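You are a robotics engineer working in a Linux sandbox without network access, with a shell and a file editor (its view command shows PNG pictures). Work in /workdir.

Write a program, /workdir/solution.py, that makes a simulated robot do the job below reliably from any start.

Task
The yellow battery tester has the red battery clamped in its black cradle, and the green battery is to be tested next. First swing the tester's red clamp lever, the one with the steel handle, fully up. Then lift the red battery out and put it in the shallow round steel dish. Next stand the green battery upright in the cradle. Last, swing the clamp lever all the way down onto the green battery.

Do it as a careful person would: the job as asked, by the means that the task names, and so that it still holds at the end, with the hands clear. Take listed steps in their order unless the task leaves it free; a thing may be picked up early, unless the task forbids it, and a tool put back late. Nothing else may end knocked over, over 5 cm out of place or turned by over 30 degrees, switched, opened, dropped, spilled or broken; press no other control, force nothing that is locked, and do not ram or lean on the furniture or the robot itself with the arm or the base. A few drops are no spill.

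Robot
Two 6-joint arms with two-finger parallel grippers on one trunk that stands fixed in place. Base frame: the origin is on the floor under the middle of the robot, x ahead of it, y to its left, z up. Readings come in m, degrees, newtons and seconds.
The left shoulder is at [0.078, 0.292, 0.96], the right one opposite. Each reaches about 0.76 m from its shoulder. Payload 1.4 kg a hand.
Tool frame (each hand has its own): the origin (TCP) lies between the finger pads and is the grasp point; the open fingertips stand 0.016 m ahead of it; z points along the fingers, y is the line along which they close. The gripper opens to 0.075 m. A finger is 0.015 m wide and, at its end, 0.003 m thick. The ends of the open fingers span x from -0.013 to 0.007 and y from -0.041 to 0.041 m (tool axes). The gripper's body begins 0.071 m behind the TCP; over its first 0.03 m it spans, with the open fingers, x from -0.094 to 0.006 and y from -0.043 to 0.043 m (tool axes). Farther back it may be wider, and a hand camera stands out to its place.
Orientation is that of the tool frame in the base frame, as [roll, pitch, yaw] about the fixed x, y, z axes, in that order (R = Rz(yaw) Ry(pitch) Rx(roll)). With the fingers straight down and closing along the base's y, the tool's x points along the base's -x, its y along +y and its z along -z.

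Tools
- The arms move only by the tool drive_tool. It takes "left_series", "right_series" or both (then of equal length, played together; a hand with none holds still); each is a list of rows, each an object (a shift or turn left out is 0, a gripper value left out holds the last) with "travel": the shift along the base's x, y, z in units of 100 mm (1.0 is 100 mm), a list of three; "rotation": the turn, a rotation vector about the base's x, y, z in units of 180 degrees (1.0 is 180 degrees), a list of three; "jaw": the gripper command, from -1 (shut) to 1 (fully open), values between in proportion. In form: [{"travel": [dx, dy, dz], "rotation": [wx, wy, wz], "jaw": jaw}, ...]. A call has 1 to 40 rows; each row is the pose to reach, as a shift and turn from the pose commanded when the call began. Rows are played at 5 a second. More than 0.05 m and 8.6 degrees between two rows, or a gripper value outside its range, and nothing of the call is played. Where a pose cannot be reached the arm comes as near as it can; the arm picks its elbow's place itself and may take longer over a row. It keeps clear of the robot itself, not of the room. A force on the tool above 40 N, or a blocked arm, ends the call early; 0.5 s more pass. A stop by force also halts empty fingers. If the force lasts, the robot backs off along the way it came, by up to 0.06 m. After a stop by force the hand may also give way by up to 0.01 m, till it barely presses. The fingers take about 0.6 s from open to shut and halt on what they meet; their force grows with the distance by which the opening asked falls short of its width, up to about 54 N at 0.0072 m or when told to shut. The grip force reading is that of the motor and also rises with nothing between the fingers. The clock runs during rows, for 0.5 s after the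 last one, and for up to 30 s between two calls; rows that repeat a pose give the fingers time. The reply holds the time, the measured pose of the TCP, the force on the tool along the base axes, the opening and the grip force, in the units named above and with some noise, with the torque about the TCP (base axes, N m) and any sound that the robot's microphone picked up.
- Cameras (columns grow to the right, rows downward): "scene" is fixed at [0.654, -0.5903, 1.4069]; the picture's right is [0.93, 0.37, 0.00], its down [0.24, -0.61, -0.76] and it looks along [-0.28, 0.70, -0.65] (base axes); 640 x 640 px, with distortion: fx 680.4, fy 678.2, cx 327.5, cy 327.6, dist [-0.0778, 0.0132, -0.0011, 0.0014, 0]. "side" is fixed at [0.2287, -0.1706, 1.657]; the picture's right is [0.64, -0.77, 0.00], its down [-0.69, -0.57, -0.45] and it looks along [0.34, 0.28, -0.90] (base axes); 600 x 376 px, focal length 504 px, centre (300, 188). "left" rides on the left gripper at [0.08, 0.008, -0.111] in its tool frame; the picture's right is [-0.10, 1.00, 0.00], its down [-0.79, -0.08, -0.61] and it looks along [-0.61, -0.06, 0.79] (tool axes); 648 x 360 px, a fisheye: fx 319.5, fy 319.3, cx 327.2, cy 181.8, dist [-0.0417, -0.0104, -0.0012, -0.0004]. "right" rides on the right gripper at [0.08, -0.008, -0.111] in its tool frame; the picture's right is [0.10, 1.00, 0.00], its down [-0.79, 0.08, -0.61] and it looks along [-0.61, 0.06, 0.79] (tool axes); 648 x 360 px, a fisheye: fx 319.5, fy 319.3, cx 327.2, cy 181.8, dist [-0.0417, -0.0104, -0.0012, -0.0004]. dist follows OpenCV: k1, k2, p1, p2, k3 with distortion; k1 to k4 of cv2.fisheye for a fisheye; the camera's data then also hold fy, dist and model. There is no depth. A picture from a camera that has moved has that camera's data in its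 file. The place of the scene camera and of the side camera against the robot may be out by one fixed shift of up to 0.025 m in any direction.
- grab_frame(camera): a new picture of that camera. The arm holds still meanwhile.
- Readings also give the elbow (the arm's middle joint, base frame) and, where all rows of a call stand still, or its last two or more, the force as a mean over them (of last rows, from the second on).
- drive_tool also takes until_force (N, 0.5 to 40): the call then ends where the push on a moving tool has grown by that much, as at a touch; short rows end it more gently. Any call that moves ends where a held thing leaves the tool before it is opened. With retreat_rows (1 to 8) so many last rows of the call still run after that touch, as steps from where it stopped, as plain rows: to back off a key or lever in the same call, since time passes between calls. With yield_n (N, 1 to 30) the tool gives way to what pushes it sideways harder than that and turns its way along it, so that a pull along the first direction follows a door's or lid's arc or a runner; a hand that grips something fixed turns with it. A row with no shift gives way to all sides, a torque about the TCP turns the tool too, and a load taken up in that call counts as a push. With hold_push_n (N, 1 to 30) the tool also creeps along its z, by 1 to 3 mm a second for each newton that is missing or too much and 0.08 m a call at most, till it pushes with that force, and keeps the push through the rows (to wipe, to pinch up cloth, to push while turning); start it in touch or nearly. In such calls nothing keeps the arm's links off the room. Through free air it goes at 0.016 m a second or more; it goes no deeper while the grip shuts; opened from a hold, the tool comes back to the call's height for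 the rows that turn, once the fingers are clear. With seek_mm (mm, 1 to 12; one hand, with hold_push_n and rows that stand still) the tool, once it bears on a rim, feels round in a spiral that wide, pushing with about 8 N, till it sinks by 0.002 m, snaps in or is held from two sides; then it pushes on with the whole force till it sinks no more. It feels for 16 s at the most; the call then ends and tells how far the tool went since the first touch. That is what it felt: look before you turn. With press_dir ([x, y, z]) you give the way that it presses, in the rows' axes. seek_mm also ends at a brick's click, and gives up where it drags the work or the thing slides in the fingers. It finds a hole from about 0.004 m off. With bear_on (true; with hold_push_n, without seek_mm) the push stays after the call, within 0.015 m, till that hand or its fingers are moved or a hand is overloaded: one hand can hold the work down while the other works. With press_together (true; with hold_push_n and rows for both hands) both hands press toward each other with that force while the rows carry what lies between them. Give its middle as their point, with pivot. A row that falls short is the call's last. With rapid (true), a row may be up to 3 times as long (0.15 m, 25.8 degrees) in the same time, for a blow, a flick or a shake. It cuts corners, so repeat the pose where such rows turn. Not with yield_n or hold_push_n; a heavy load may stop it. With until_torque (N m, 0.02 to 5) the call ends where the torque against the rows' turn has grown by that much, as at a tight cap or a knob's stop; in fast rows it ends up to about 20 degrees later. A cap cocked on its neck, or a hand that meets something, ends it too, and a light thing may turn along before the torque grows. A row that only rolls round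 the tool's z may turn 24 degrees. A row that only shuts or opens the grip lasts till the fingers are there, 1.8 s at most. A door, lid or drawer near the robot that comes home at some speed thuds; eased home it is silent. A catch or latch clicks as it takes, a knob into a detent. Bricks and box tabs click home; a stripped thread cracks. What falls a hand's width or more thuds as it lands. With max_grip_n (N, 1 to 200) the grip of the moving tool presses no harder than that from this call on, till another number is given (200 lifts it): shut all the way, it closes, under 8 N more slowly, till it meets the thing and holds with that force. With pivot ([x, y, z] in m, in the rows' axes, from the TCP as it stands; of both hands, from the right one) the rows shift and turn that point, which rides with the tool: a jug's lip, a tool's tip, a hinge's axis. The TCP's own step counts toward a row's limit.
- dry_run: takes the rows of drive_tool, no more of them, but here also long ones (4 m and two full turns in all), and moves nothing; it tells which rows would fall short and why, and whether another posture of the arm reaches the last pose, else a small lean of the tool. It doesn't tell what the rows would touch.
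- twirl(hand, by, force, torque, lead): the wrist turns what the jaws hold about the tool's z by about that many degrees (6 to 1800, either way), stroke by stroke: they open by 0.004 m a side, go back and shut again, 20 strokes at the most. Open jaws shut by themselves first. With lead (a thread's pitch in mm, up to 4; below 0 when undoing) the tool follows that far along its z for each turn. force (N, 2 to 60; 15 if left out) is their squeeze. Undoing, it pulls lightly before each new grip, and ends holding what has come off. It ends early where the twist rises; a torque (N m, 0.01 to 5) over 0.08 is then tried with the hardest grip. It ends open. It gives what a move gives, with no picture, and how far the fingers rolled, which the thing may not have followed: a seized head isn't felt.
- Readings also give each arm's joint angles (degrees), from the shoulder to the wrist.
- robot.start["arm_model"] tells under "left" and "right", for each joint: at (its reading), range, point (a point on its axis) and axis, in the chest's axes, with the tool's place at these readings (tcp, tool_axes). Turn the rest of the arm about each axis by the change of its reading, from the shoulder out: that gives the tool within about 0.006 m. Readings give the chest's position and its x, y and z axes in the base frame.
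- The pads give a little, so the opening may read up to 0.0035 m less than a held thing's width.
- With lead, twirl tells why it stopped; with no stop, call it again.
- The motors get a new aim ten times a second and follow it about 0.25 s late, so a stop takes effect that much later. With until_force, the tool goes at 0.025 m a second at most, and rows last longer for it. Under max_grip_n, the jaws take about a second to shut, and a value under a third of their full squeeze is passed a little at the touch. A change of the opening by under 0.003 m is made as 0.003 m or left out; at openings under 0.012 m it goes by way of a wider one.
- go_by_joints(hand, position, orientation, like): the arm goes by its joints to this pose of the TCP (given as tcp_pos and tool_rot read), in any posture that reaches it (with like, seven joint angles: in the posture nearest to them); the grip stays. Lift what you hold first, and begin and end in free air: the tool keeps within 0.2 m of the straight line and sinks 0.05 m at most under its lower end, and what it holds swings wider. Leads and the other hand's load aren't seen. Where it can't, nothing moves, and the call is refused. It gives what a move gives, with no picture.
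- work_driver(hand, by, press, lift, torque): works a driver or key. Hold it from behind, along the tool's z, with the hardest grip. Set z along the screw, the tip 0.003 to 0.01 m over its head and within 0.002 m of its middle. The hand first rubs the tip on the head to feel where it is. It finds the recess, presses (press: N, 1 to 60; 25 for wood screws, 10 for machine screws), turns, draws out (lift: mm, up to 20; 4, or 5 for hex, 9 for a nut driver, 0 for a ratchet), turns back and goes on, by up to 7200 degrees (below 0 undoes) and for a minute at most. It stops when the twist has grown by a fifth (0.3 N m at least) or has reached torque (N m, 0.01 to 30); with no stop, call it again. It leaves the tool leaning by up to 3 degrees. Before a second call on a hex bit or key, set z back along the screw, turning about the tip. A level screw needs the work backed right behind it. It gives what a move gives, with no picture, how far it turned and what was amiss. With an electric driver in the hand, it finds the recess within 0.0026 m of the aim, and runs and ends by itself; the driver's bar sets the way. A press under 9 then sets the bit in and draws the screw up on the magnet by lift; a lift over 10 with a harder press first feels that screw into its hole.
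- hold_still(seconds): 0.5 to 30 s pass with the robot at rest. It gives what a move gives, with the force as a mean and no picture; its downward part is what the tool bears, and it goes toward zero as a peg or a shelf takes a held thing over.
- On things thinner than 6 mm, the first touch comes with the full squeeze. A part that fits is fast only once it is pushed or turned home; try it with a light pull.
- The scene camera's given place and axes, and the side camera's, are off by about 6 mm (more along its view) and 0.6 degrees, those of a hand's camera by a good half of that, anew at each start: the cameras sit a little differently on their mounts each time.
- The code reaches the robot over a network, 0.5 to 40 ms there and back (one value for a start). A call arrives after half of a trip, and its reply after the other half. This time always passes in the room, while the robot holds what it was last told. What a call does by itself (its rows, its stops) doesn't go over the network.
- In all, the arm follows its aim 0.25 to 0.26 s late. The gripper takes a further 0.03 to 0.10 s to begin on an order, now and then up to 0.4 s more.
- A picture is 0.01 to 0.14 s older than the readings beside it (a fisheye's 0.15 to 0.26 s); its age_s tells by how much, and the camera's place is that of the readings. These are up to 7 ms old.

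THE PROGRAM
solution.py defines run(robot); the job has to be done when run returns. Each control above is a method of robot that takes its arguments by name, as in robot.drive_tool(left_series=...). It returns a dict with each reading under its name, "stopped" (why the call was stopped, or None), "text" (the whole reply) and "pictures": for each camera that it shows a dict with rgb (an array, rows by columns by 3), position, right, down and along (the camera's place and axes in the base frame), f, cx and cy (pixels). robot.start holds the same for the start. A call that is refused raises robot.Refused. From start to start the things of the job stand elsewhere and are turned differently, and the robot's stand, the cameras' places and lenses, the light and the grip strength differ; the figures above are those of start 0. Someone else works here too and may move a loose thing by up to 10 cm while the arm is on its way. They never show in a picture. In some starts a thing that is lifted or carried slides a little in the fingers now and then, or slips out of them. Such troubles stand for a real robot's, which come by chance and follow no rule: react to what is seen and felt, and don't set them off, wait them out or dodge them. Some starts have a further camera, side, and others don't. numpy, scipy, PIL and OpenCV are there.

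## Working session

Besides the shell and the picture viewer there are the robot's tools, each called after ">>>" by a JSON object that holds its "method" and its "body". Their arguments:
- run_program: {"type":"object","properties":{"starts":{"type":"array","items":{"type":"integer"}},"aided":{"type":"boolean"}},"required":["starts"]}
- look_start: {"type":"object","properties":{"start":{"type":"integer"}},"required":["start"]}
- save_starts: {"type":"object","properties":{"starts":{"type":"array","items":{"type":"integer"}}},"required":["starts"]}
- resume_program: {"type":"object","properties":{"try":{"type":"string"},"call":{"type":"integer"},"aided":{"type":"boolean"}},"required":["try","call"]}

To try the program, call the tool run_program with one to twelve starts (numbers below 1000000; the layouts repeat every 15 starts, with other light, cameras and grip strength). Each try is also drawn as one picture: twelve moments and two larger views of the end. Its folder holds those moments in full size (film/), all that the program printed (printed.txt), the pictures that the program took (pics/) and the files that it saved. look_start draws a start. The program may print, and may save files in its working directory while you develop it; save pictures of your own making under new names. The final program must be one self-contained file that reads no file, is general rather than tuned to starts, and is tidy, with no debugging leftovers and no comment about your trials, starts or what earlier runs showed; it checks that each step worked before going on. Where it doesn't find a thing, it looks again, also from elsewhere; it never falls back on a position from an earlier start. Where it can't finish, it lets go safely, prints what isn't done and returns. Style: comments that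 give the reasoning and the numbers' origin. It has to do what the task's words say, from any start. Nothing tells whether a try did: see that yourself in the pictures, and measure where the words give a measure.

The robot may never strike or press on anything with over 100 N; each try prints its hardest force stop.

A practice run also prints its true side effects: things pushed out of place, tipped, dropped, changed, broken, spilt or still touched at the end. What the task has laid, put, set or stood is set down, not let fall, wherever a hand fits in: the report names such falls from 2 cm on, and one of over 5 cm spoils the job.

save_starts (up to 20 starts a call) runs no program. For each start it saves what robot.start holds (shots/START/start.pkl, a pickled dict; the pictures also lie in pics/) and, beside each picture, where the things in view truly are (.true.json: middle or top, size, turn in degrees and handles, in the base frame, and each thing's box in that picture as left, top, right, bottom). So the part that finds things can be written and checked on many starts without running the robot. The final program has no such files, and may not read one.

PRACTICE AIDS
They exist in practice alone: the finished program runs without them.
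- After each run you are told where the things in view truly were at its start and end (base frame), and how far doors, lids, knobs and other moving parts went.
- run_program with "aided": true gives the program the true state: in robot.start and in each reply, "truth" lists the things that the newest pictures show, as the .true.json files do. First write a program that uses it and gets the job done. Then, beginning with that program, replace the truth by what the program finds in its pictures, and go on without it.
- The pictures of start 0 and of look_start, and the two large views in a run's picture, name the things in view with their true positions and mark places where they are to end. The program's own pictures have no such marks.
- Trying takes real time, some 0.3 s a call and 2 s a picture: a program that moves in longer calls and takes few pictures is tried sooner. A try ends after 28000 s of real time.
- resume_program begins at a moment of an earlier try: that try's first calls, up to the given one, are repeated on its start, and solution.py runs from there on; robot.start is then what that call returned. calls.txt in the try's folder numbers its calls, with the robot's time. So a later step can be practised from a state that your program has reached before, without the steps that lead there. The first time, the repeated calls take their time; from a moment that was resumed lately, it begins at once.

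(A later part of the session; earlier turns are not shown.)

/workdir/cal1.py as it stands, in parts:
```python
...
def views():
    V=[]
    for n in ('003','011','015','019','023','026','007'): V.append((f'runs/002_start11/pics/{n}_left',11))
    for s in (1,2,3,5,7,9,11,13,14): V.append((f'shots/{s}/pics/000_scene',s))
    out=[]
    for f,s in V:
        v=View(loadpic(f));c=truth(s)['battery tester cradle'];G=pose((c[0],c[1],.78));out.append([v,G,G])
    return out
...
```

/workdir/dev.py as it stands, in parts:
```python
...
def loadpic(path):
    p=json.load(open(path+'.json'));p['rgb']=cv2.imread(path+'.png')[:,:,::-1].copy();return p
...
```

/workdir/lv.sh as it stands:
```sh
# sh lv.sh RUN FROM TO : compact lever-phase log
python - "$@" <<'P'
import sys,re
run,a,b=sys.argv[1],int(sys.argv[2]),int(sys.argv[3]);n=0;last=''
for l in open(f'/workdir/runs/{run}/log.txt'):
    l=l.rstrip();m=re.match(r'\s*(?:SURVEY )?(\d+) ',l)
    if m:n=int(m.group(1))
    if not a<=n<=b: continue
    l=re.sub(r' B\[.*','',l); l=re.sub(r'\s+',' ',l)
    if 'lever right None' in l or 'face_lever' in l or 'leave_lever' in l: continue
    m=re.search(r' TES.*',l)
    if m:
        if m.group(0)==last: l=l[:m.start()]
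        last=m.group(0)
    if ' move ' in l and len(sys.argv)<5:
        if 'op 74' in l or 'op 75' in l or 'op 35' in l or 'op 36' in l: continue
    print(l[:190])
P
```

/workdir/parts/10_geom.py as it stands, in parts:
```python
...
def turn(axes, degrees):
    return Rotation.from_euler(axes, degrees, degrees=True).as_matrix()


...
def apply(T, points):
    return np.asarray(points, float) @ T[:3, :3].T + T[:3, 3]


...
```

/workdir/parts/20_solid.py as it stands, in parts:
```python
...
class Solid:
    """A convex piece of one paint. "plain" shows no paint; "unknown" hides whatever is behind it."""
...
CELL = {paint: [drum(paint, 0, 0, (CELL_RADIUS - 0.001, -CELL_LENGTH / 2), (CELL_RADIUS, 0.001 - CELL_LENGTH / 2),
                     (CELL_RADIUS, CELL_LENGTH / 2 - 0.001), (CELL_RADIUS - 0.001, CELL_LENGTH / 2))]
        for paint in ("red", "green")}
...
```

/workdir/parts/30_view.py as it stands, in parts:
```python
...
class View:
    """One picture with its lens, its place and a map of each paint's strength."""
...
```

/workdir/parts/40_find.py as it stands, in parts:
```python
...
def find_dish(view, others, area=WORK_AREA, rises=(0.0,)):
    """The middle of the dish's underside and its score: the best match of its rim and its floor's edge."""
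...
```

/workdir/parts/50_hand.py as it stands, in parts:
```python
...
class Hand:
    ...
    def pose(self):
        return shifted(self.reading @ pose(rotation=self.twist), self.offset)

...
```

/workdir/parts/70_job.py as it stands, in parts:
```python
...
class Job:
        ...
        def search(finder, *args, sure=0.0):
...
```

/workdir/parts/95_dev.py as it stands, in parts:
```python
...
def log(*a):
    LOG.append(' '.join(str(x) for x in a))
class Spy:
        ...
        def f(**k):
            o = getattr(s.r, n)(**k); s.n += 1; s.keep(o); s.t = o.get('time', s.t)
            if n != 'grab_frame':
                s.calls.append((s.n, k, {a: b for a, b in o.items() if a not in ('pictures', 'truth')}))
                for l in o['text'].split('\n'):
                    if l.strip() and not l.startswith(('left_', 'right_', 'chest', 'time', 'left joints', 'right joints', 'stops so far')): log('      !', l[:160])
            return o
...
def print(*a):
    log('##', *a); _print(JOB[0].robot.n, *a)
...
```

>>> {"method": "run_program", "body": {"starts": [36,37,38,39,40,41], "aided": true}}

```text
start 36: the program ran to its end; ended at 413 s after 184 calls; force stops 0; side effects: none; picture: runs/025_start36/film.png
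truly, at the start (base frame, m): battery tester contact arm middle [0.459, 0.118, 0.884], turned to 1.1 degrees (shut 0.0, open 100.0); torch battery middle [0.449, 0.118, 0.837], turned -90.0 degrees; steel parts dish middle [0.287, -0.153, 0.793], turned 179.0 degrees; torch battery middle [0.376, 0.11, 0.81], turned 9.0 degrees; battery tester cradle top [0.45, 0.118, 0.807], turned -90.0 degrees; battery tester test button middle [0.437, 0.034, 0.811], slid to -0.0 (shut 0.0, open 0.005); new spark plug middle [0.56, 0.282, 0.829], turned -90.0 degrees; battery tester middle [0.471, 0.074, 0.826], turned -90.0 degrees; old spark plug middle [0.56, 0.372, 0.829], turned -90.0 degrees; cylinder head middle [0.56, 0.327, 0.799], turned -90.0 degrees; combination spanner middle [0.46, 0.439, 0.783], turned -90.0 degrees; dry ball bearing middle [0.5, -0.163, 0.787], turned -90.0 degrees; socket middle [0.58, 0.46, 0.797], turned -90.0 degrees; bearing packer lid middle [0.596, -0.268, 0.827], turned to -0.0 degrees (shut 0.0, open 100.0)
truly, at the end (base frame, m): battery tester contact arm middle [0.465, 0.118, 0.884], turned to 1.2 degrees (shut 0.0, open 100.0); torch battery middle [0.295, -0.148, 0.814], turned -155.0 degrees; steel parts dish middle [0.287, -0.153, 0.793], turned 179.0 degrees; torch battery middle [0.458, 0.117, 0.837], turned 52.0 degrees; battery tester cradle top [0.456, 0.118, 0.807], turned -91.0 degrees; combination spanner middle [0.46, 0.439, 0.783], turned -90.0 degrees; sanding block middle [0.49, -0.58, 0.797], turned -90.0 degrees; old spark plug middle [0.56, 0.372, 0.829], turned -90.0 degrees; bearing packer lever middle [0.598, -0.368, 0.876], turned to -0.0 degrees (shut 0.0, open 14.0); new spark plug middle [0.56, 0.282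, 0.829], turned -90.0 degrees; cylinder head middle [0.56, 0.327, 0.799], turned -90.0 degrees; socket middle [0.58, 0.46, 0.797], turned -90.0 degrees; bearing packer lid middle [0.596, -0.268, 0.827], turned to -0.0 degrees (shut 0.0, open 100.0); dry ball bearing middle [0.5, -0.163, 0.787], turned -90.0 degrees; bearing packer middle [0.62, -0.313, 0.809], turned -90.0 degrees; polishing pad middle [0.6, -0.58, 0.794]
truly, parts that move: battery tester contact arm turns from 0 (shut) to 100 (open) degrees: 1.1 at the start, 1.1 to 100 on the way, 1.2 at the end; battery tester test button slides from 0 (shut) to 5 (open) mm: -0 at the start, -0 to -0 on the way, -0 at the end; bearing packer lid turns from 0 (shut) to 100 (open) degrees: -0 at the start, -0 to -0 on the way, -0 at the end; bearing packer lever turns from 0 (shut) to 14 (open) degrees: -0 at the start, -0 to -0 on the way, -0 at the end
4 Step: swing the lever up
44 Step: swing the lever up
78 Step: put the red battery in the dish
105 Step: stand the green battery in the cradle
118 Trouble: the green battery left the fingers
122 Step: stand the green battery in the cradle
153 Step: swing the lever down
184 Done: the red battery is in the dish, and the green one is clamped in the cradle.

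start 37: the program ran to its end; ended at 437 s after 195 calls; force stops 0; side effects: none; picture: runs/025_start37/film.png
truly, at the start (base frame, m): battery tester contact arm middle [0.509, 0.038, 0.884], turned to 1.2 degrees (shut 0.0, open 100.0); torch battery middle [0.5, 0.038, 0.837], turned -90.0 degrees; steel parts dish middle [0.366, -0.067, 0.793], turned -122.0 degrees; torch battery middle [0.46, 0.234, 0.81], turned 9.0 degrees; battery tester cradle top [0.5, 0.038, 0.807], turned -90.0 degrees; battery tester test button middle [0.487, -0.046, 0.811], slid to -0.0 (shut 0.0, open 0.005); battery tester middle [0.521, -0.006, 0.826], turned -90.0 degrees; new spark plug middle [0.61, 0.202, 0.829], turned -90.0 degrees; combination spanner middle [0.51, 0.359, 0.783], turned -90.0 degrees; old spark plug middle [0.61, 0.292, 0.829], turned -90.0 degrees; cylinder head middle [0.61, 0.247, 0.799], turned -90.0 degrees; dry ball bearing middle [0.55, -0.243, 0.787], turned -90.0 degrees
truly, at the end (base frame, m): battery tester contact arm middle [0.515, 0.039, 0.884], turned to 1.2 degrees (shut 0.0, open 100.0); torch battery middle [0.371, -0.071, 0.814], turned -139.0 degrees; steel parts dish middle [0.366, -0.067, 0.793], turned -122.0 degrees; torch battery middle [0.508, 0.038, 0.837], turned 18.0 degrees; battery tester cradle top [0.506, 0.039, 0.807], turned -91.0 degrees; combination spanner middle [0.51, 0.359, 0.783], turned -90.0 degrees; sanding block middle [0.54, -0.63, 0.797], turned -90.0 degrees; bearing packer lever middle [0.648, -0.448, 0.876], turned to -0.0 degrees (shut 0.0, open 14.0); old spark plug middle [0.61, 0.292, 0.829], turned -90.0 degrees; dry ball bearing middle [0.55, -0.243, 0.787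], turned -90.0 degrees; socket middle [0.63, 0.41, 0.797], turned -90.0 degrees
truly, parts that move: battery tester contact arm turns from 0 (shut) to 100 (open) degrees: 1.2 at the start, 1 to 100 on the way, 1.2 at the end; battery tester test button slides from 0 (shut) to 5 (open) mm: -0 at the start, -0 to -0 on the way, -0 at the end; bearing packer lever turns from 0 (shut) to 14 (open) degrees: -0 at the start, -0 to -0 on the way, -0 at the end; bearing packer lid turns from 0 (shut) to 100 (open) degrees: -0 at the start, -0 to -0 on the way, -0 at the end
4 Step: swing the lever up
43 Step: swing the lever up
74 Step: put the red battery in the dish
102 Step: stand the green battery in the cradle
114 Trouble: the green battery left the fingers
117 Step: stand the green battery in the cradle
150 Step: swing the lever down
195 Done: the red battery is in the dish, and the green one is clamped in the cradle.

start 38: the program ran to its end; ended at 395 s after 177 calls; force stops 0; side effects: none; picture: runs/025_start38/film.png
truly, at the start (base frame, m): battery tester contact arm middle [0.509, 0.092, 0.884], turned to 1.2 degrees (shut 0.0, open 100.0); torch battery middle [0.499, 0.092, 0.837], turned -90.0 degrees; steel parts dish middle [0.348, -0.19, 0.793], turned 23.0 degrees; torch battery middle [0.427, 0.165, 0.81], turned 105.0 degrees; battery tester cradle top [0.5, 0.092, 0.807], turned -90.0 degrees; battery tester test button middle [0.487, 0.008, 0.811], slid to -0.0 (shut 0.0, open 0.005); battery tester middle [0.521, 0.048, 0.826], turned -90.0 degrees; dry ball bearing middle [0.55, -0.19, 0.787], turned -90.0 degrees; new spark plug middle [0.61, 0.255, 0.829], turned -90.0 degrees; combination spanner middle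 [0.51, 0.412, 0.783], turned -90.0 degrees; old spark plug middle [0.61, 0.345, 0.829], turned -90.0 degrees; cylinder head middle [0.61, 0.3, 0.799], turned -90.0 degrees
truly, at the end (base frame, m): battery tester contact arm middle [0.506, 0.095, 0.884], turned to 1.2 degrees (shut 0.0, open 100.0); torch battery middle [0.351, -0.192, 0.814], turned -145.0 degrees; steel parts dish middle [0.348, -0.19, 0.793], turned 23.0 degrees; torch battery middle [0.498, 0.094, 0.837], turned 112.0 degrees; battery tester cradle top [0.496, 0.095, 0.807], turned -90.0 degrees; combination spanner middle [0.51, 0.412, 0.783], turned -90.0 degrees; sanding block middle [0.54, -0.58, 0.797], turned -90.0 degrees; old spark plug middle [0.61, 0.345, 0.829], turned -90.0 degrees; bearing packer lever middle [0.648, -0.395, 0.876], turned to -0.0 degrees (shut 0.0, open 14.0)
truly, parts that move: battery tester contact arm turns from 0 (shut) to 100 (open) degrees: 1.2 at the start, 1 to 100 on the way, 1.2 at the end; battery tester test button slides from 0 (shut) to 5 (open) mm: -0 at the start, -0 to -0 on the way, -0 at the end; bearing packer lever turns from 0 (shut) to 14 (open) degrees: -0 at the start, -0 to -0 on the way, -0 at the end; bearing packer lid turns from 0 (shut) to 100 (open) degrees: -0 at the start, -0 to -0 on the way, -0 at the end
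4 Step: swing the lever up
42 Step: swing the lever up
73 Step: put the red battery in the dish
99 Step: stand the green battery in the cradle
133 Step: swing the lever down
177 Done: the red battery is in the dish, and the green one is clamped in the cradle.

start 39: the program ran to its end; ended at 447 s after 204 calls; force stops 0; side effects: none; picture: runs/025_start39/film.png
truly, at the start (base frame, m): battery tester contact arm middle [0.559, 0.161, 0.884], turned to 1.2 degrees (shut 0.0, open 100.0); torch battery middle [0.549, 0.161, 0.837], turned -90.0 degrees; steel parts dish middle [0.46, -0.06, 0.793], turned -90.0 degrees; torch battery middle [0.55, 0.28, 0.81], turned -90.0 degrees; battery tester cradle top [0.549, 0.161, 0.807], turned -90.0 degrees; sanding block middle [0.59, -0.48, 0.797], turned -90.0 degrees; dry ball bearing middle [0.6, -0.12, 0.787], turned -90.0 degrees; bearing packer lever middle [0.698, -0.325, 0.876], turned to -0.0 degrees (shut 0.0, open 14.0); bearing packer lid middle [0.696, -0.225, 0.827], turned to -0.0 degrees (shut 0.0, open 100.0); bearing packer middle [0.72, -0.27, 0.809], turned -90.0 degrees; battery tester test button middle [0.537, 0.077, 0.811], slid to -0.0 (shut 0.0, open 0.005); polishing pad middle [0.7, -0.48, 0.794]; battery tester middle [0.57, 0.117, 0.826], turned -90.0 degrees; scouring pad middle [0.65, -0.59, 0.795]
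truly, at the end (base frame, m): battery tester contact arm middle [0.558, 0.164, 0.884], turned to 1.2 degrees (shut 0.0, open 100.0); torch battery middle [0.466, -0.063, 0.814], turned -149.0 degrees; steel parts dish middle [0.46, -0.06, 0.793], turned -90.0 degrees; torch battery middle [0.552, 0.164, 0.837], turned -88.0 degrees; battery tester cradle top [0.548, 0.165, 0.807], turned -90.0 degrees; combination spanner middle [0.56, 0.482, 0.783], turned -90.0 degrees; sanding block middle [0.59, -0.48, 0.797], turned -90.0 degrees; old spark plug middle [0.66, 0.415, 0.829], turned -90.0 degrees; new spark plug middle [0.66, 0.325, 0.829], turned -90.0 degrees
truly, parts that move: battery tester contact arm turns from 0 (shut) to 100 (open) degrees: 1.2 at the start, 0.9 to 100 on the way, 1.2 at the end; bearing packer lever turns from 0 (shut) to 14 (open) degrees: -0 at the start, -0 to -0 on the way, -0 at the end; bearing packer lid turns from 0 (shut) to 100 (open) degrees: -0 at the start, -0 to -0 on the way, -0 at the end; battery tester test button slides from 0 (shut) to 5 (open) mm: -0 at the start, -0 to -0 on the way, -0 at the end
4 Step: swing the lever up
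61 Step: swing the lever up
92 Step: put the red battery in the dish
117 Step: stand the green battery in the cradle
128 Trouble: the green battery left the fingers
131 Step: stand the green battery in the cradle
158 Step: swing the lever down
204 Done: the red battery is in the dish, and the green one is clamped in the cradle.

start 40: the program ran to its end; ended at 419 s after 189 calls; force stops 0; side effects: none; picture: runs/025_start40/film.png
truly, at the start (base frame, m): battery tester contact arm middle [0.509, 0.178, 0.884], turned to 1.1 degrees (shut 0.0, open 100.0); torch battery middle [0.499, 0.178, 0.837], turned -90.0 degrees; steel parts dish middle [0.294, -0.092, 0.793], turned 12.0 degrees; torch battery middle [0.47, 0.325, 0.81], turned -173.0 degrees; battery tester cradle top [0.5, 0.178, 0.807], turned -90.0 degrees; bearing packer lever middle [0.648, -0.308, 0.876], turned to -0.0 degrees (shut 0.0, open 14.0); dry ball bearing middle [0.55, -0.103, 0.787], turned -90.0 degrees; bearing packer lid middle [0.646, -0.208, 0.827], turned to -0.0 degrees (shut 0.0, open 100.0); sanding block middle [0.54, -0.53, 0.797], turned -90.0 degrees; bearing packer middle [0.67, -0.253, 0.809], turned -90.0 degrees; battery tester test button middle [0.487, 0.094, 0.811], slid to -0.0 (shut 0.0, open 0.005); battery tester middle [0.521, 0.134, 0.826], turned -90.0 degrees; polishing pad middle [0.65, -0.53, 0.794]; new spark plug middle [0.61, 0.342, 0.829], turned -90.0 degrees; combination spanner middle [0.51, 0.499, 0.783], turned -90.0 degrees; scouring pad middle [0.6, -0.64, 0.795]
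truly, at the end (base frame, m): battery tester contact arm middle [0.507, 0.18, 0.884], turned to 1.2 degrees (shut 0.0, open 100.0); torch battery middle [0.3, -0.09, 0.814], turned -164.0 degrees; steel parts dish middle [0.294, -0.092, 0.793], turned 12.0 degrees; torch battery middle [0.499, 0.18, 0.837], turned -154.0 degrees; battery tester cradle top [0.497, 0.18, 0.807], turned -90.0 degrees; combination spanner middle [0.51, 0.499, 0.783], turned -90.0 degrees; sanding block middle [0.54, -0.53, 0.797], turned -90.0 degrees; old spark plug middle [0.61, 0.432, 0.829], turned -90.0 degrees; new spark plug middle [0.61, 0.342, 0.829], turned -90.0 degrees; cylinder head middle [0.61, 0.387, 0.799], turned -90.0 degrees; bearing packer lever middle [0.648, -0.308, 0.876], turned to -0.0 degrees (shut 0.0, open 14.0); socket middle [0.63, 0.51, 0.797], turned -90.0 degrees
truly, parts that move: battery tester contact arm turns from 0 (shut) to 100 (open) degrees: 1.1 at the start, 0.9 to 100 on the way, 1.2 at the end; bearing packer lever turns from 0 (shut) to 14 (open) degrees: -0 at the start, -0 to -0 on the way, -0 at the end; bearing packer lid turns from 0 (shut) to 100 (open) degrees: -0 at the start, -0 to -0 on the way, -0 at the end; battery tester test button slides from 0 (shut) to 5 (open) mm: -0 at the start, -0 to -0 on the way, -0 at the end
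4 Step: swing the lever up
43 Step: swing the lever up
74 Step: put the red battery in the dish
100 Step: stand the green battery in the cradle
111 Trouble: the green battery left the fingers
115 Step: stand the green battery in the cradle
143 Step: swing the lever down
189 Done: the red battery is in the dish, and the green one is clamped in the cradle.

start 41: the program ran to its end; ended at 907 s after 385 calls; force stops 0; side effects: none; picture: runs/025_start41/film.png
truly, at the start (base frame, m): battery tester contact arm middle [0.509, 0.061, 0.884], turned to 1.2 degrees (shut 0.0, open 100.0); torch battery middle [0.499, 0.061, 0.837], turned -90.0 degrees; steel parts dish middle [0.41, -0.16, 0.793], turned -90.0 degrees; torch battery middle [0.5, 0.18, 0.81], turned -90.0 degrees; battery tester cradle top [0.499, 0.061, 0.807], turned -90.0 degrees; battery tester test button middle [0.487, -0.023, 0.811], slid to -0.0 (shut 0.0, open 0.005); battery tester middle [0.52, 0.017, 0.826], turned -90.0 degrees; new spark plug middle [0.61, 0.225, 0.829], turned -90.0 degrees; combination spanner middle [0.51, 0.382, 0.783], turned -90.0 degrees; dry ball bearing middle [0.55, -0.22, 0.787], turned -90.0 degrees; old spark plug middle [0.61, 0.315, 0.829], turned -90.0 degrees; cylinder head middle [0.61, 0.27, 0.799], turned -90.0 degrees
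truly, at the end (base frame, m): battery tester contact arm middle [0.552, 0.062, 0.901], turned to 98.6 degrees (shut 0.0, open 100.0); torch battery middle [0.414, 0.09, 0.81], turned -120.0 degrees; steel parts dish middle [0.41, -0.16, 0.793], turned -90.0 degrees; torch battery middle [0.5, 0.18, 0.81], turned -90.0 degrees; battery tester cradle top [0.502, 0.063, 0.807], turned -91.0 degrees; combination spanner middle [0.51, 0.382, 0.783], turned -90.0 degrees; sanding block middle [0.54, -0.58, 0.797], turned -90.0 degrees; old spark plug middle [0.61, 0.315, 0.829], turned -90.0 degrees; bearing packer lever middle [0.648, -0.425, 0.876], turned to -0.0 degrees (shut 0.0, open 14.0); dry ball bearing middle [0.55, -0.22, 0.787], turned -90.0 degrees
truly, parts that move: battery tester contact arm turns from 0 (shut) to 100 (open) degrees: 1.2 at the start, 1.2 to 100 on the way, 98.6 at the end; battery tester test button slides from 0 (shut) to 5 (open) mm: -0 at the start, -0 to -0 on the way, -0 at the end; bearing packer lever turns from 0 (shut) to 14 (open) degrees: -0 at the start, -0 to -0 on the way, -0 at the end; bearing packer lid turns from 0 (shut) to 100 (open) degrees: -0 at the start, -0 to -0 on the way, -0 at the end
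4 Step: swing the lever up
43 Step: swing the lever up
77 Step: put the red battery in the dish
92 Trouble: the left hand can't reach the red battery's place
94 Step: put the red battery in the dish
110 Step: put the red battery in the dish
125 Trouble: the dish isn't to be seen
127 Step: put the red battery in the dish
143 Step: put the red battery in the dish
159 Trouble: the left hand can't reach the red battery's place
161 Step: put the red battery in the dish
178 Step: put the red battery in the dish
194 Trouble: the dish isn't to be seen
196 Step: put the red battery in the dish
212 Step: put the red battery in the dish
230 Trouble: the left hand can't reach the red battery's place
232 Step: put the red battery in the dish
249 Step: put the red battery in the dish
265 Trouble: the left hand can't reach the red battery's place
267 Step: put the red battery in the dish
283 Step: put the red battery in the dish
299 Trouble: the dish isn't to be seen
301 Step: put the red battery in the dish
318 Step: put the red battery in the dish
333 Trouble: the left hand can't reach the red battery's place
335 Step: put the red battery in the dish
351 Step: put the red battery in the dish
367 Trouble: the dish isn't to be seen
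369 Step: put the red battery in the dish
385 Not done: put the red battery in the dish; stand the green battery in the cradle; swing the lever down
```

```bash
cd /workdir; sh lv.sh 025_start41 77 130 a | cut -c1-200; for s in 36 37 39 40; do grep -A12 DROP runs/025_start$s/log.txt | grep -E "SURVEY" | cut -c1-220; done
```

```text
 77 side loc tester sh 0.96 n 179 d [-0.1 0.1 -0. ] [-0. -0. -0.1] LEV 98.5
 77 scene loc tester sh 0.00 n 0 d [0. 0. 0.] [0. 0. 0.] LEV 98.5
 77 lever scene None LEV 98.5
 77 lever side [97.01, 1.0] LEV 98.5
 77 scene loc red sh 0.00 n 0 d [0. 0. 0.] [0. 0. 0.]
 find_cells scene red []
 77 scene loc red sh 0.00 n 0 d [0. 0. 0.] [0. 0. 0.]
 77 side loc red sh 1.00 n 34 d [-0.3 0.1 -0.1] [-0.2 -0.1 -0. ]
 77 scene loc green sh 0.00 n 0 d [0. 0. 0.] [0. 0. 0.]
 find_cells scene green []
 77 scene loc green sh 0.00 n 0 d [0. 0. 0.] [0. 0. 0.]
 77 side loc green sh 0.00 n 0 d [0. 0. 0.] [0. 0. 0.]
 find_cells side green [(array([ -2.7, 117.7, 28.5]), np.float64(1.0), np.float64(0.95))]
 77 side loc green sh 0.95 n 35 d [ 0.1 -0.1 -0. ] [-0.2 -0.1 -0. ]
 77 dish scene [355.1 152.2 0. ] 0.37
 77 dish side [ -89.1 -224.6 0. ] 0.71
SURVEY 77 tester [511.8 63. 780. ] -0.4 lev 97.0 {'red': (array([-0.3, 0.1, 56. ]), 0), 'green': (array([ -2.8, 117.8, 29.4]), 1)} dish [ -89.1 -224.6 0. ] cpu 23
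 TESTER off home [2.4 1.4] -0.4
## Step: put the red battery in the dish
 grip chosen left ((54, np.float64(2.320872550457935)),) cpu 23
 79 t196 l move [-49. -1.3 105.9] err [-0.3 0.9 1.7] [ 0.3 -0.1 0.4] F [-1. -0. 2.] My 0.02 op 74.9 str
 80 left loc tester sh 1.00 n 222 d [ 1.2 1.1 -0.4] [ 0.2 -0. 0.8] LEV 98.5 TES [0.522, 0.018, 0.826] -91.0 t0
 80 left loc red sh 0.92 n 105 d [ 1.3 -0.2 0.2] [ 0.4 -0.8 0. ]
 > pick ['red']
 81 t198 l move [-22.6 -0.7 86.7] err [ 0.6 0.5 -0.1] [-0.2 0. -0. ] F [-4. 2. 1.] My 0.01 op 65.2 str
 82 left loc tester sh 0.99 n 255 d [-0.6 -0.1 -0.1] [-0. -0. 0.1] LEV 98.5
 82 left loc red sh 0.99 n 135 d [-0.8 -0.1 0.1] [-0.5 -0.3 0. ]
 83 t199 l move [ 0.8 0.3 70. ] err [0.6 0.4 0.7] [-0.2 0. -0.1] F [-4. 2. 0.] My 0.02 op 65.2 str
 84 left loc tester sh 0.98 n 292 d [-0.5 -0.1 0.1] [-0.1 -0.1 -0. ] LEV 98.5
 84 left loc red sh 0.94 n 136 d [-0.1 0. -0. ] [-0. 1.2 -0. ]
 85 t201 l move [ 0.5 -0.3 68.2] err [ 0.3 -0.2 -1. ] [ 0.1 -0.1 0.1] F [0. 0. 2.] My 0.07 op 65.2 str
 86 grip 30.2 F 59.0
 87 t204 l move [ 1.1 -1.3 93.3] err [ 0.5 -0.8 -0.9] [-0.1 -0.1 -0.1] F [ 1. 0. -4.] My -0.01 op 30.2 str
 88 left loc tester sh 0.97 n 192 d [-0.5 -2.2 0.7] [-0.2 -0.2 -0.3] LEV 98.6
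 88 left loc red sh 0.94 n 112 d [-0.8 -0.2 0. ] [ 0.1 -1.2 -0.1]
 held [10.4 -0.2 6. ] axis [-0.8, 0.001, -0.6] foot [ 1.1 0.3 51.6] lean 1.0
 > put_in_dish []
 89 t211 l move [ -88.4 -225.6 81.1] err [-0.4 0. 1.1] [ 0.1 0. -0.2] F [-0. 0. 1.] My 0.05 op 30.6 str
 90 left loc tester sh 0.18 n 5 d [ 2.6 -14.1 9.5] [-1. -0.2 0.8] LEV 98.6
 90 left loc red sh 0.83 n 149 d [ 1. -0.2 -17.7] [ 0. -1.5 -0. ]
 held [24.1 0.4 17.2] axis [-0.791, -0.02, -0.612] foot [ -87.8 -224.6 22.4] lean 1.5
 91 dish scene [355.1 152.2 0. ] 0.37
 92 dish side [ 390.7 -392.1 0. ] 0.52
## Trouble: the left hand can't reach the red battery's place
 > withdraw []
 93 scene loc tester sh 0.00 n 0 d [0. 0. 0.] [0. 0. 0.] LEV 98.6
 94 side loc tester sh 0.97 n 187 d [-0. 0. -0.] [-0. -0. 0.] LEV 98.6
 94 scene loc tester sh 0.00 n 0 d [0. 0. 0.] [0. 0. 0.] LEV 98.6
 94 lever scene None LEV 98.6
 94 lever side [97.07, 1.0] LEV 98.6
 94 scene loc green sh 0.00 n 0 d [0. 0. 0.] [0. 0. 0.]
 find_cells scene green []
 94 scene loc green sh 0.00 n 0 d [0. 0. 0.] [0. 0. 0.]
 94 side loc green sh 0.00 n 0 d [0. 0. 0.] [0. 0. 0.]
 find_cells side green [(array([ -2.5, 117.7, 28.4]), np.float64(1.0), np.float64(0.99))]
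 94 side loc green sh 0.97 n 36 d [ 0.2 -0.1 -0. ] [-0.1 -0.2 -0. ]
 94 dish scene [353.7 152.1 0. ] 0.38
 94 dish side [ 390.6 -392.2 0. ] 0.51
SURVEY 94 tester [511.7 63. 780. ] -0.4 lev 97.1 {'red': (array([ -88.5, -224.8, 51.5]), 1), 'green': (array([ -2.6, 117.7, 29.5]), 1)} dish [ 390.6 -392.2 0. ] cpu 27
 TESTER off home [2.4 1.5] -0.4
## Step: put the red battery in the dish
 > put_aside []
 95 t234 l move [-90.9 26.7 95.4] err [ 0.6 -0.8 1.7] [ 0.2 -0.2 0.1] F [ 2. -2. -2.] My 0.07 op 30.6 str
 96 left loc tester sh 0.97 n 135 d [ 2.5 -1.6 -0.4] [-0.7 0.3 -0.2] LEV 98.6 TES [0.522, 0.018, 0.826] -91.0 t0
 96 left loc red sh 0.98 n 172 d [ 1.1 -0.8 -0.9] [1. 1.6 0. ]
 held [24. 0.3 18.8] axis [-0.81, -0.022, -0.586] foot [-94.3 27.9 36.2] lean 2.2
 97 t236 l move [-94.3 30. 73. ] err [-0.9 1.1 -1.6] [0.2 0.4 0.2] F [ 0. -1. 2.] My 0.02 op 30.6 str
 > lower [0.015]
 98 t238 l move [-94.5 28.5 67.8] err [-1.1 -0.4 -1.2] [-0. 0.1 -0.1] F [1. 1. 0.] My 0.05 op 30.6 str [ 0. 0. 0. 0. 0. -0.1]
 99 t239 l move [-93.6 30. 63.1] err [-0.2 1.1 -0.7] [ 0. 0.1 -0. ] F [-1. -1. 1.] My 0.05 op 30.6 str [ 0. 0. 0. 0. 0. -0.1]
 100 t240 l move [-94.1 28.5 59.1] err [-0.7 -0.4 0. ] [-0.2 -0. 0.1] F [-0. -0. 2.] My 0.11 op 30.6 str [ 0. 0.1 0. 0. 0. -0.1]
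 101 t242 l move [-91.1 27.8 58.6] err [ 2.3 -1.1 3.5] [-0.5 -0.8 -0.1] F [-2. 1. 1.] My 0.04 op 30.6 str [ 0. 0.3 0. 0. 0. -0.1]
 102 t243 l move [-91.2 26.5 58.6] err [ 2.2 -2.4 4. ] [-0.6 -0.9 -0. ] F [-4. 1. 2.] My 0.09 op 30.6 str [ 0. 0.5 0. 0.8 0. -0.1]
 103 t244 l move [-90. 27.5 58.3] err [ 3.4 -1.4 3.7] [-0.3 -0.8 -0.2] F [-4. 2. 3.] My -0.11 op 30.6 str [ 0. 0.7 0. 1.2 0. -0.1]
 > let_go []
 104 t246 l move [-90. 27.5 58.4] err [-0. -0. 0.1] [-0. -0. -0.] F [-2. -0. 2.] My 0.00 op 30.6 str
 106 t249 l move [-126.8 48.3 86.8] err [-1.4 -0.2 -0.1] [-0.1 -0.1 -0.3] F [ 2. -3. -2.] My -0.09 op 56.5 str
 > withdraw []
 108 t260 l move [-264.9 354. 248.8] err [-0.6 -1.1 -1.2] [-0.5 0.3 0.1] F [-2. -2. -3.] My -0.04 op 56.5 str
 109 scene loc tester sh 0.00 n 0 d [0. 0. 0.] [0. 0. 0.] LEV 98.6
 110 side loc tester sh 0.97 n 187 d [ 0. -0. 0.] [-0. -0. -0.] LEV 98.6
 110 scene loc tester sh 0.00 n 0 d [0. 0. 0.] [0. 0. 0.] LEV 98.6
 110 lever scene None LEV 98.6
 110 lever side [96.98, 1.0] LEV 98.6
 110 scene loc red sh 0.00 n 0 d [0. 0. 0.] [0. 0. 0.]
 find_cells scene red []
 110 scene loc red sh 0.00 n 0 d [0. 0. 0.] [0. 0. 0.]
 110 side loc red sh 0.00 n 0 d [0. 0. 0.] [0. 0. 0.]
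 find_cells side red [(array([-88. , 27.3, 28.5]), np.float64(1.0), np.float64(1.02))]
 110 side loc red sh 0.97 n 36 d [ 0.9 0.7 -0.1] [-0.1 0.5 -0. ]
 110 scene loc green sh 0.00 n 0 d [0. 0. 0.] [0. 0. 0.]
 find_cells scene green []
 110 scene loc green sh 0.00 n 0 d [0. 0. 0.] [0. 0. 0.]
 110 side loc green sh 0.00 n 0 d [0. 0. 0.] [0. 0. 0.]
 find_cells side green [(array([ -2.6, 117.8, 28.5]), np.float64(1.0), np.float64(0.96))]
 110 side loc green sh 0.95 n 35 d [-0.1 0.1 -0. ] [-0. 0.1 -0. ]
 110 dish scene [355.2 152.1 0. ] 0.39
 110 dish side [ -89.1 -224.7 0. ] 0.72
SURVEY 110 tester [511.7 63. 780. ] -0.4 lev 97.0 {'red': (array([-88. , 27.4, 29.2]), 0), 'green': (array([ -2.7, 117.7, 29.5]), 1)} dish [ -89.1 -224.7 0. ] cpu 46
 TESTER off home [2.4 1.4] -0.4
## Step: put the red battery in the dish
 grip chosen left ((45, np.float64(-29.84493259578124)),) cpu 46
 112 t275 l move [-124.3 48.1 84.8] err [ 0.7 -0.2 0.1] [-0. -0.4 0.4] F [-0. 0. 2.] My 0.04 op 74.9 str
 113 left loc tester sh 0.95 n 123 d [-1.4 -0.4 -0.8] [ 0.3 0.3 -0.3] LEV 98.6 TES [0.522, 0.018, 0.826] -91.0 t0
 113 left loc red sh 1.00 n 148 d [ 0.2 -1. -1.1] [ 0. -0.9 0. ]
 > pick ['red']
 114 t277 l move [-106.1 35.9 63.5] err [ 0.1 -1. 1.2] [-0.2 -0.4 -0.1] F [-3. 2. 0.] My 0.03 op 65.2 str
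 115 left loc tester sh 0.91 n 105 d [-0.8 -1.8 0.3] [-0.2 -0. -0.4] LEV 98.6
 115 left loc red sh 0.97 n 161 d [ 0. -0.6 -0.2] [0.1 0. 0. ]
 116 t279 l move [-86.3 25.6 41.1] err [ 1.5 -0.2 0.2] [-0.1 -0. 0.1] F [-3. 2. 1.] My 0.05 op 65.2 str
 117 left loc tester sh 0.90 n 87 d [ 0.6 1.3 -0.2] [-0.2 -0.4 0.3] LEV 98.6
 117 left loc red sh 0.95 n 200 d [0.2 0.2 0.9] [ 1.3 1.8 -0. ]
 118 t280 l move [-87.1 26.5 41.9] err [0.4 0.5 0. ] [ 0.1 -0.1 0.4] F [ 3. -2. -2.] My 0.00 op 65.2 str
 119 grip 30.2 F 59.5
 120 t284 l move [-86.5 26.5 67.9] err [ 0.6 -0.2 0.1] [-0.2 -0.1 0.3] F [-0. -0. -4.] My -0.05 op 30.2 str
 121 left loc tester sh 0.98 n 136 d [0.7 0.7 0.6] [0.2 0.2 0.2] LEV 98.6
 121 left loc red sh 0.98 n 137 d [-0.7 0.2 0.3] [0.2 0.5 0. ]
 held [ 9.4 -0.2 8.5] axis [-0.731, -0.002, -0.682] foot [-88.7 26.7 25.1] lean 1.6
 > put_in_dish []
 122 t293 l move [ -90.1 -225.5 82.9] err [-1.3 -0.8 2.1] [ 0.1 0.1 -0.5] F [-1. 0. -0.] My 0.00 op 30.2 str
 123 left loc tester sh 0.90 n 9 d [ 0.3 -1.9 1. ] [-0.1 -0.1 -0.1] LEV 98.6
 123 left loc red sh 0.91 n 129 d [-0.6 0.7 0.4] [-1.3 -1.3 -0. ]
 held [ 9.7 -0.2 7.6] axis [-0.709, -0.006, -0.705] foot [ -90.4 -225.4 41.6] lean 1.7
 124 dish scene [362.7 149.2 0. ] 0.36
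 125 dish side [ 390.7 -392.1 0. ] 0.50
## Trouble: the dish isn't to be seen
 > withdraw []
 126 scene loc tester sh 0.00 n 0 d [0. 0. 0.] [0. 0. 0.] LEV 98.6
 127 side loc tester sh 0.97 n 187 d [-0. 0. -0.] [-0. -0. -0.] LEV 98.6
 127 scene loc tester sh 0.00 n 0 d [0. 0. 0.] [0. 0. 0.] LEV 98.6
 127 lever scene None LEV 98.6
 127 lever side [97.06, 1.0] LEV 98.6
 127 scene loc green sh 0.00 n 0 d [0. 0. 0.] [0. 0. 0.]
 find_cells scene green []
 127 scene loc green sh 0.00 n 0 d [0. 0. 0.] [0. 0. 0.]
 127 side loc green sh 0.00 n 0 d [0. 0. 0.] [0. 0. 0.]
 find_cells side green [(array([ -2.7, 117.8, 28.5]), np.float64(1.0), np.float64(0.98))]
 127 side loc green sh 0.95 n 35 d [-0. 0. -0.] [-0. -0.1 -0. ]
 127 dish scene [355.2 152.1 0. ] 0.36
 127 dish side [ 390.7 -392.1 0. ] 0.51
SURVEY 127 tester [511.7 63. 780. ] -0.4 lev 97.1 {'red': (array([ -91. , -224.8, 70.6]), 2), 'green': (array([ -2.7, 117.8, 29.5]), 1)} dish [ 390.7 -392.1 0. ] cpu 50
 TESTER off home [2.4 1.5] -0.4
## Step: put the red battery in the dish
 > put_aside []
 128 t315 l move [-91.2 28.3 75.8] err [-0.1 0.8 -0.5] [-0.1 0.2 0.3] F [-0. -0. 1.] My 0.02 op 30.2 str
 129 left loc tester sh 0.99 n 135 d [-0.6 0.1 -0.7] [-0.1 0. 0. ] LEV 98.6 TES [0.522, 0.018, 0.826] -91.0 t0
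 129 left loc red sh 0.96 n 135 d [ 0.8 -0.4 -0.5] [ 0.4 1.6 -0. ]
 held [ 9.4 -0.1 8.6] axis [-0.729, 0.002, -0.685] foot [-92.2 28.4 34.7] lean 1.8
 130 t316 l move [-91.7 28.2 55.9] err [ 0.6 0.3 -0.9] [ 0.2 -0. -0.1] F [ 2. -1. 1.] My 0.08 op 30.2 str
 > lower [0.015]
```

```bash
cd /workdir; ls runs/025_start41/pics | grep png | sed -n 25,50p | tr '\n' ' '; python - <<'P'
from dev import *
fs=sorted(glob.glob('runs/025_start41/pics/*.png'))
V=pickle.load(open('runs/025_start41/views.pkl','rb'))
i=[k for k,f in enumerate(fs) if f.endswith('left.png') and fs[k+1].endswith('scene.png') and fs[k+2].endswith('side.png')]
print([fs[k][-12:] for k in i])
k=i[int(len(i)>3)*0+[n for n,k in enumerate(i) if int(fs[k][-12:-9])>105][0]]
ims=[cv2.imread(f) for f in fs[k:k+3]];print(fs[k:k+3])
ims=[cv2.resize(m,(int(m.shape[1]*420/m.shape[0]),420)) for m in ims]
cv2.imwrite('v/a.png',np.hstack([ims[0][::-1,::-1],ims[1],ims[2]]))
P
```

```text
090_scene.png 091_side.png 092_left.png 094_scene.png 095_side.png 099_left.png 101_left.png 103_left.png 108_left.png 110_left.png 111_scene.png 112_side.png 113_scene.png 114_side.png 117_left.png 131_scene.png 132_side.png 136_left.png 138_left.png 140_left.png 144_left.png 147_left.png 148_scene.png 149_side.png 150_scene.png 151_side.png ['031_left.png', '063_left.png', '081_left.png', '092_left.png', '110_left.png', '117_left.png', '147_left.png', '154_left.png', '184_left.png', '191_left.png', '222_left.png', '228_left.png', '260_left.png', '266_left.png', '297_left.png', '303_left.png', '332_left.png', '338_left.png', '367_left.png', '373_left.png', '402_left.png', '408_left.png']
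['runs/025_start41/pics/110_left.png', 'runs/025_start41/pics/111_scene.png', 'runs/025_start41/pics/112_side.png']
```

View /workdir/v/a.png

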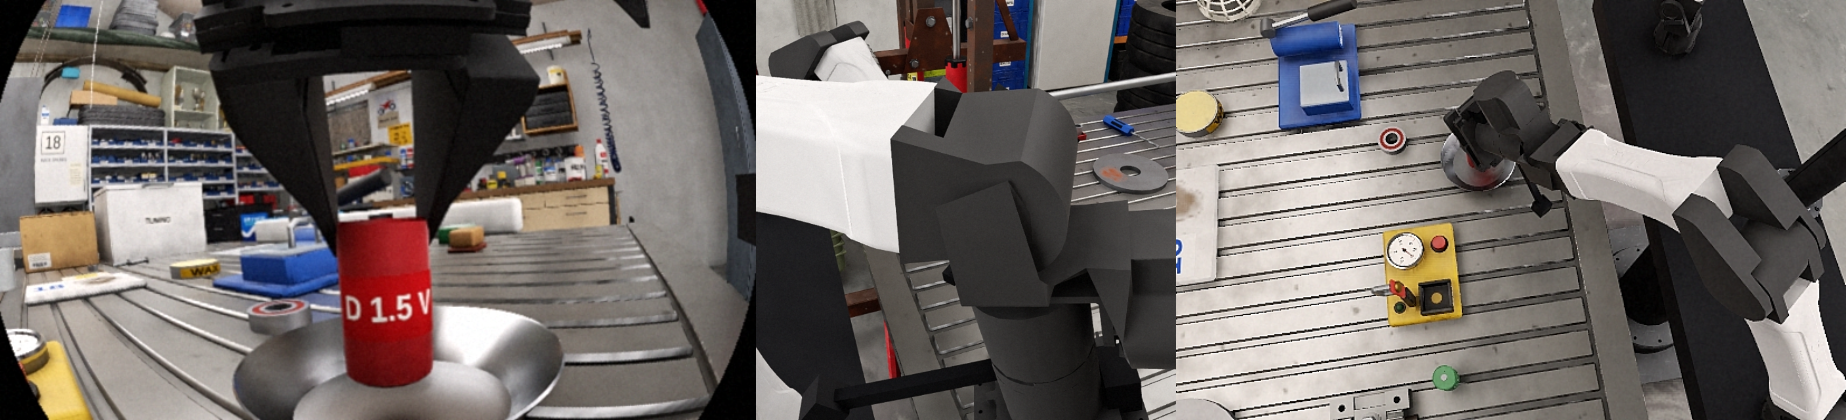

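```bash
cd /workdir; python - <<'P'
import glob,json,numpy as np,re
np.set_printoptions(precision=2,suppress=True)
seen={}
for d in glob.glob('shots/*')+glob.glob('runs/*'):
    s=int(re.findall(r'\d+',d)[-1]); seen[s]=d
for s in sorted(seen):
    o=''
    for c in ('scene','side'):
        f=glob.glob(seen[s]+f'/pics/000_{c}.json')
        if f: j=json.load(open(f[0])); o+=f" {c} {np.array(j['position'])} {np.array(j['along'])} f{j['f']:.0f}"
    print(s,o)
P
```

```text
0  scene [ 0.65 -0.59  1.41] [-0.28  0.7  -0.65] f680 side [ 0.23 -0.17  1.66] [ 0.34  0.28 -0.9 ] f504
1  scene [ 0.97 -0.24  1.33] [-0.8   0.3  -0.52] f675 side [0.17 0.01 1.72] [ 0.26 -0.05 -0.96] f516
2  scene [ 0.78 -0.52  1.44] [-0.48  0.53 -0.7 ] f718 side [0.59 0.07 1.64] [-0.24 -0.24 -0.94] f464
3  scene [0.49 0.55 1.33] [-0.08 -0.82 -0.56] f800 side [ 0.54 -0.18  1.67] [-0.17  0.14 -0.98] f516
4  scene [ 0.81 -0.46  1.36] [-0.59  0.63 -0.51] f719 side [ 0.41 -0.02  1.76] [-0.11  0.09 -0.99] f516
5  scene [0.7  0.46 1.42] [-0.39 -0.65 -0.66] f757 side [ 0.47 -0.15  1.69] [-0.1   0.14 -0.99] f516
6  scene [ 0.6 -0.6  1.4] [-0.31  0.78 -0.55] f806 side [ 0.23 -0.07  1.69] [ 0.24  0.05 -0.97] f516
7  scene [ 0.82 -0.42  1.39] [-0.59  0.53 -0.6 ] f806 side [0.53 0.15 1.68] [-0.19 -0.24 -0.95] f452
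8  scene [ 1.08 -0.5   1.6 ] [-0.67  0.41 -0.62] f806 side [ 0.42 -0.22  1.68] [-0.11  0.22 -0.97] f500
9  scene [ 0.96 -0.37  1.39] [-0.66  0.5  -0.56] f778 side [ 0.33 -0.09  2.09] [ 0.11  0.07 -0.99] f516
10  scene [ 0.96 -0.26  1.36] [-0.77  0.38 -0.52] f671 side [ 0.36 -0.18  1.75] [-0.07  0.27 -0.96] f516
11  scene [ 0.2  -0.62  1.31] [ 0.19  0.84 -0.5 ] f728 side [ 0.56 -0.15  2.01] [-0.17  0.1  -0.98] f516
12  scene [0.48 0.85 1.68] [-0.08 -0.74 -0.66] f806 side [0.42 0.21 1.73] [-0.05 -0.29 -0.96] f408
13  scene [ 0.42 -0.51  1.43] [ 0.01  0.75 -0.67] f704 side [ 0.3 -0.2  2. ] [ 0.21  0.22 -0.95] f516
14  scene [ 0.93 -0.38  1.37] [-0.63  0.48 -0.62] f727 side [ 0.46 -0.1   1.69] [ 0.    0.11 -0.99] f516
15  scene [ 0.6  -0.46  1.55] [-0.2   0.52 -0.83] f671 side [ 0.54 -0.13  2.05] [-0.07  0.06 -1.  ] f516
16  scene [ 0.31 -0.77  1.77] [ 0.07  0.68 -0.73] f806 side [ 0.57 -0.02  2.06] [-0.2   0.02 -0.98] f516
17  scene [ 0.22 -0.66  1.39] [ 0.25  0.77 -0.59] f733 side [0.54 0.15 1.63] [-0.15 -0.33 -0.93] f483
18  scene [ 1.07 -0.63  1.59] [-0.61  0.51 -0.61] f806 side [ 0.44 -0.26  1.66] [ 0.03  0.25 -0.97] f516
19  scene [ 0.93 -0.17  1.43] [-0.72  0.32 -0.61] f800 side [ 0.08 -0.19  1.7 ] [ 0.29  0.34 -0.9 ] f429
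28  scene [ 0.91 -0.27  1.44] [-0.6   0.38 -0.7 ] f713 side [ 0.4  -0.02  1.69] [ 0.21  0.06 -0.98] f516
29  scene [ 0.91 -0.33  1.49] [-0.57  0.39 -0.73] f771 side [ 0.53 -0.45  1.98] [-0.07  0.38 -0.92] f516
30  scene [ 0.94 -0.43  1.36] [-0.62  0.51 -0.59] f697 side [ 0.5  -0.16  1.7 ] [-0.06  0.18 -0.98] f451
31  scene [-0.1  -0.85  2.14] [ 0.31  0.56 -0.77] f806 side [0.73 0.01 2.02] [-0.35  0.01 -0.94] f516
32  scene [ 0.74 -0.51  1.47] [-0.41  0.5  -0.76] f723 side [0.56 0.13 1.63] [-0.18 -0.28 -0.94] f516
33  scene [ 0.82 -0.36  1.55] [-0.5   0.36 -0.79] f806 side [ 0.57 -0.2   2.12] [-0.19  0.19 -0.96] f516
34  scene [0.65 0.48 1.51] [-0.37 -0.53 -0.76] f684 side [ 0.41 -0.16  1.74] [-0.12  0.27 -0.96] f516
35  scene [ 0.98 -0.48  1.77] [-0.53  0.39 -0.75] f806 side [ 0.21 -0.06  1.7 ] [ 0.23  0.04 -0.97] f371
36  scene [0.71 0.31 1.53] [-0.48 -0.38 -0.79] f806 side [0.13 0.01 1.66] [ 0.33  0.08 -0.94] f483
37  scene [ 0.33 -0.48  1.45] [-0.01  0.69 -0.72] f665 side [0.62 0.15 1.99] [-0.27 -0.14 -0.95] f516
38  scene [ 0.8  -0.33  1.45] [-0.6   0.39 -0.7 ] f630 side [ 0.27 -0.31  2.02] [ 0.09  0.27 -0.96] f516
39  scene [ 0.9  -0.15  1.56] [-0.58  0.26 -0.77] f788 side [ 0.3  -0.15  1.73] [ 0.17  0.23 -0.96] f418
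40  scene [ 0.9  -0.34  1.37] [-0.71  0.47 -0.53] f648 side [0.42 0.04 1.77] [-0.13  0.02 -0.99] f514
41  scene [ 0.15 -0.56  1.38] [ 0.29  0.77 -0.57] f736 side [0.42 0.24 1.64] [-0.05 -0.34 -0.94] f496
```

```bash
cd /workdir; cat > t_dish.py <<'P'
from dev import *
import re
def unp(th): return [([Solid(p,c) for p,c in so],T) for so,T in th]
for r in sorted(glob.glob('runs/02[05]_*')):
    V=pickle.load(open(r+'/views.pkl','rb'));F=pickle.load(open(r+'/full.pkl','rb'));L=open(r+'/log.txt').read().split('\n')
    for i in [i for i,l in enumerate(L) if '> put_in_dish' in l][:2]:
        sv=[l for l in L[:i] if l.startswith('SURVEY')][-1]
        t=np.array(re.search(r'tester \[(.*?)\] (\S+)',sv).group(1).split(),float)/1000;yaw=float(re.search(r'tester \[(.*?)\] (\S+)',sv).group(2))
        d=apply(pose(t,turn('z',yaw)),np.array(re.search(r'dish \[(.*?)\]',sv).group(1).split(),float)/1000)
        l=[l for l in L[i:] if 'loc red' in l][0];n=int(l.split()[0]);cam=l.split()[1]
        e=[f for f in F if f[0]==n][-1]
        ns=sorted({f[0] for f in F if f[1]==cam});fs=sorted(glob.glob(f'{r}/pics/*_{cam}.png'))[1:]
        if len(ns)!=len(fs): print(r,'count',len(ns),len(fs))
        v=View(loadpic(fs[ns.index(n)][:-4]),cam);v.T=e[2];v.blockers=unp(e[8])
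        oth=[(CELL['red'],e[9][0])]
        out=[]
        for rises in ((0,),(-.01,-.005,0,.005,.01)):
            p,s=find_dish(v,oth,np.array([d[:2]-.05,d[:2]+.05]),rises);out.append('%s %.2f'%((1000*(p-d)).round(),s))
        print(r,cam,n,*out,[x.split(']')[-1] for x in L[i:i+9] if 'dish s' in x])
P
python t_dish.py
```

```text
Traceback (most recent call last):
  File "/workdir/t_dish.py", line 5, in <module>
    V=pickle.load(open(r+'/views.pkl','rb'));F=pickle.load(open(r+'/full.pkl','rb'));L=open(r+'/log.txt').read().split('\n')
                                                           ~~~~^^^^^^^^^^^^^^^^^^^^
FileNotFoundError: [Errno 2] No such file or directory: 'runs/020_start0/full.pkl'
```

```bash
cd /workdir; sed -i 's/02\[05\]_/025_/' t_dish.py; python t_dish.py
```

```text
runs/025_start36 left 92 [ -5. -11.   0.] 0.50 [ -5. -11.   0.] 0.50 [' 0.62']
runs/025_start37 left 88 [-1.  4.  0.] 0.38 [ 5. -7. -5.] 0.41 [' 0.64']
runs/025_start38 left 85 [ -1. -11.   0.] 0.46 [-2. -1.  5.] 0.53 [' 0.73']
runs/025_start39 left 104 [-1. -2.  0.] 0.44 [-1. -2.  0.] 0.44 [' 0.67']
runs/025_start40 left 87 [ -4. -16.   0.] 0.38 [-7. -1.  5.] 0.48 [' 0.59']
runs/025_start41 left 90 [  2. -11.   0.] 0.43 [  2. -11.   0.] 0.43 [' 0.37', ' 0.52']
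runs/025_start41 left 123 [-1. -8.  0.] 0.50 [-1. -8.  0.] 0.50 [' 0.36', ' 0.50']
```

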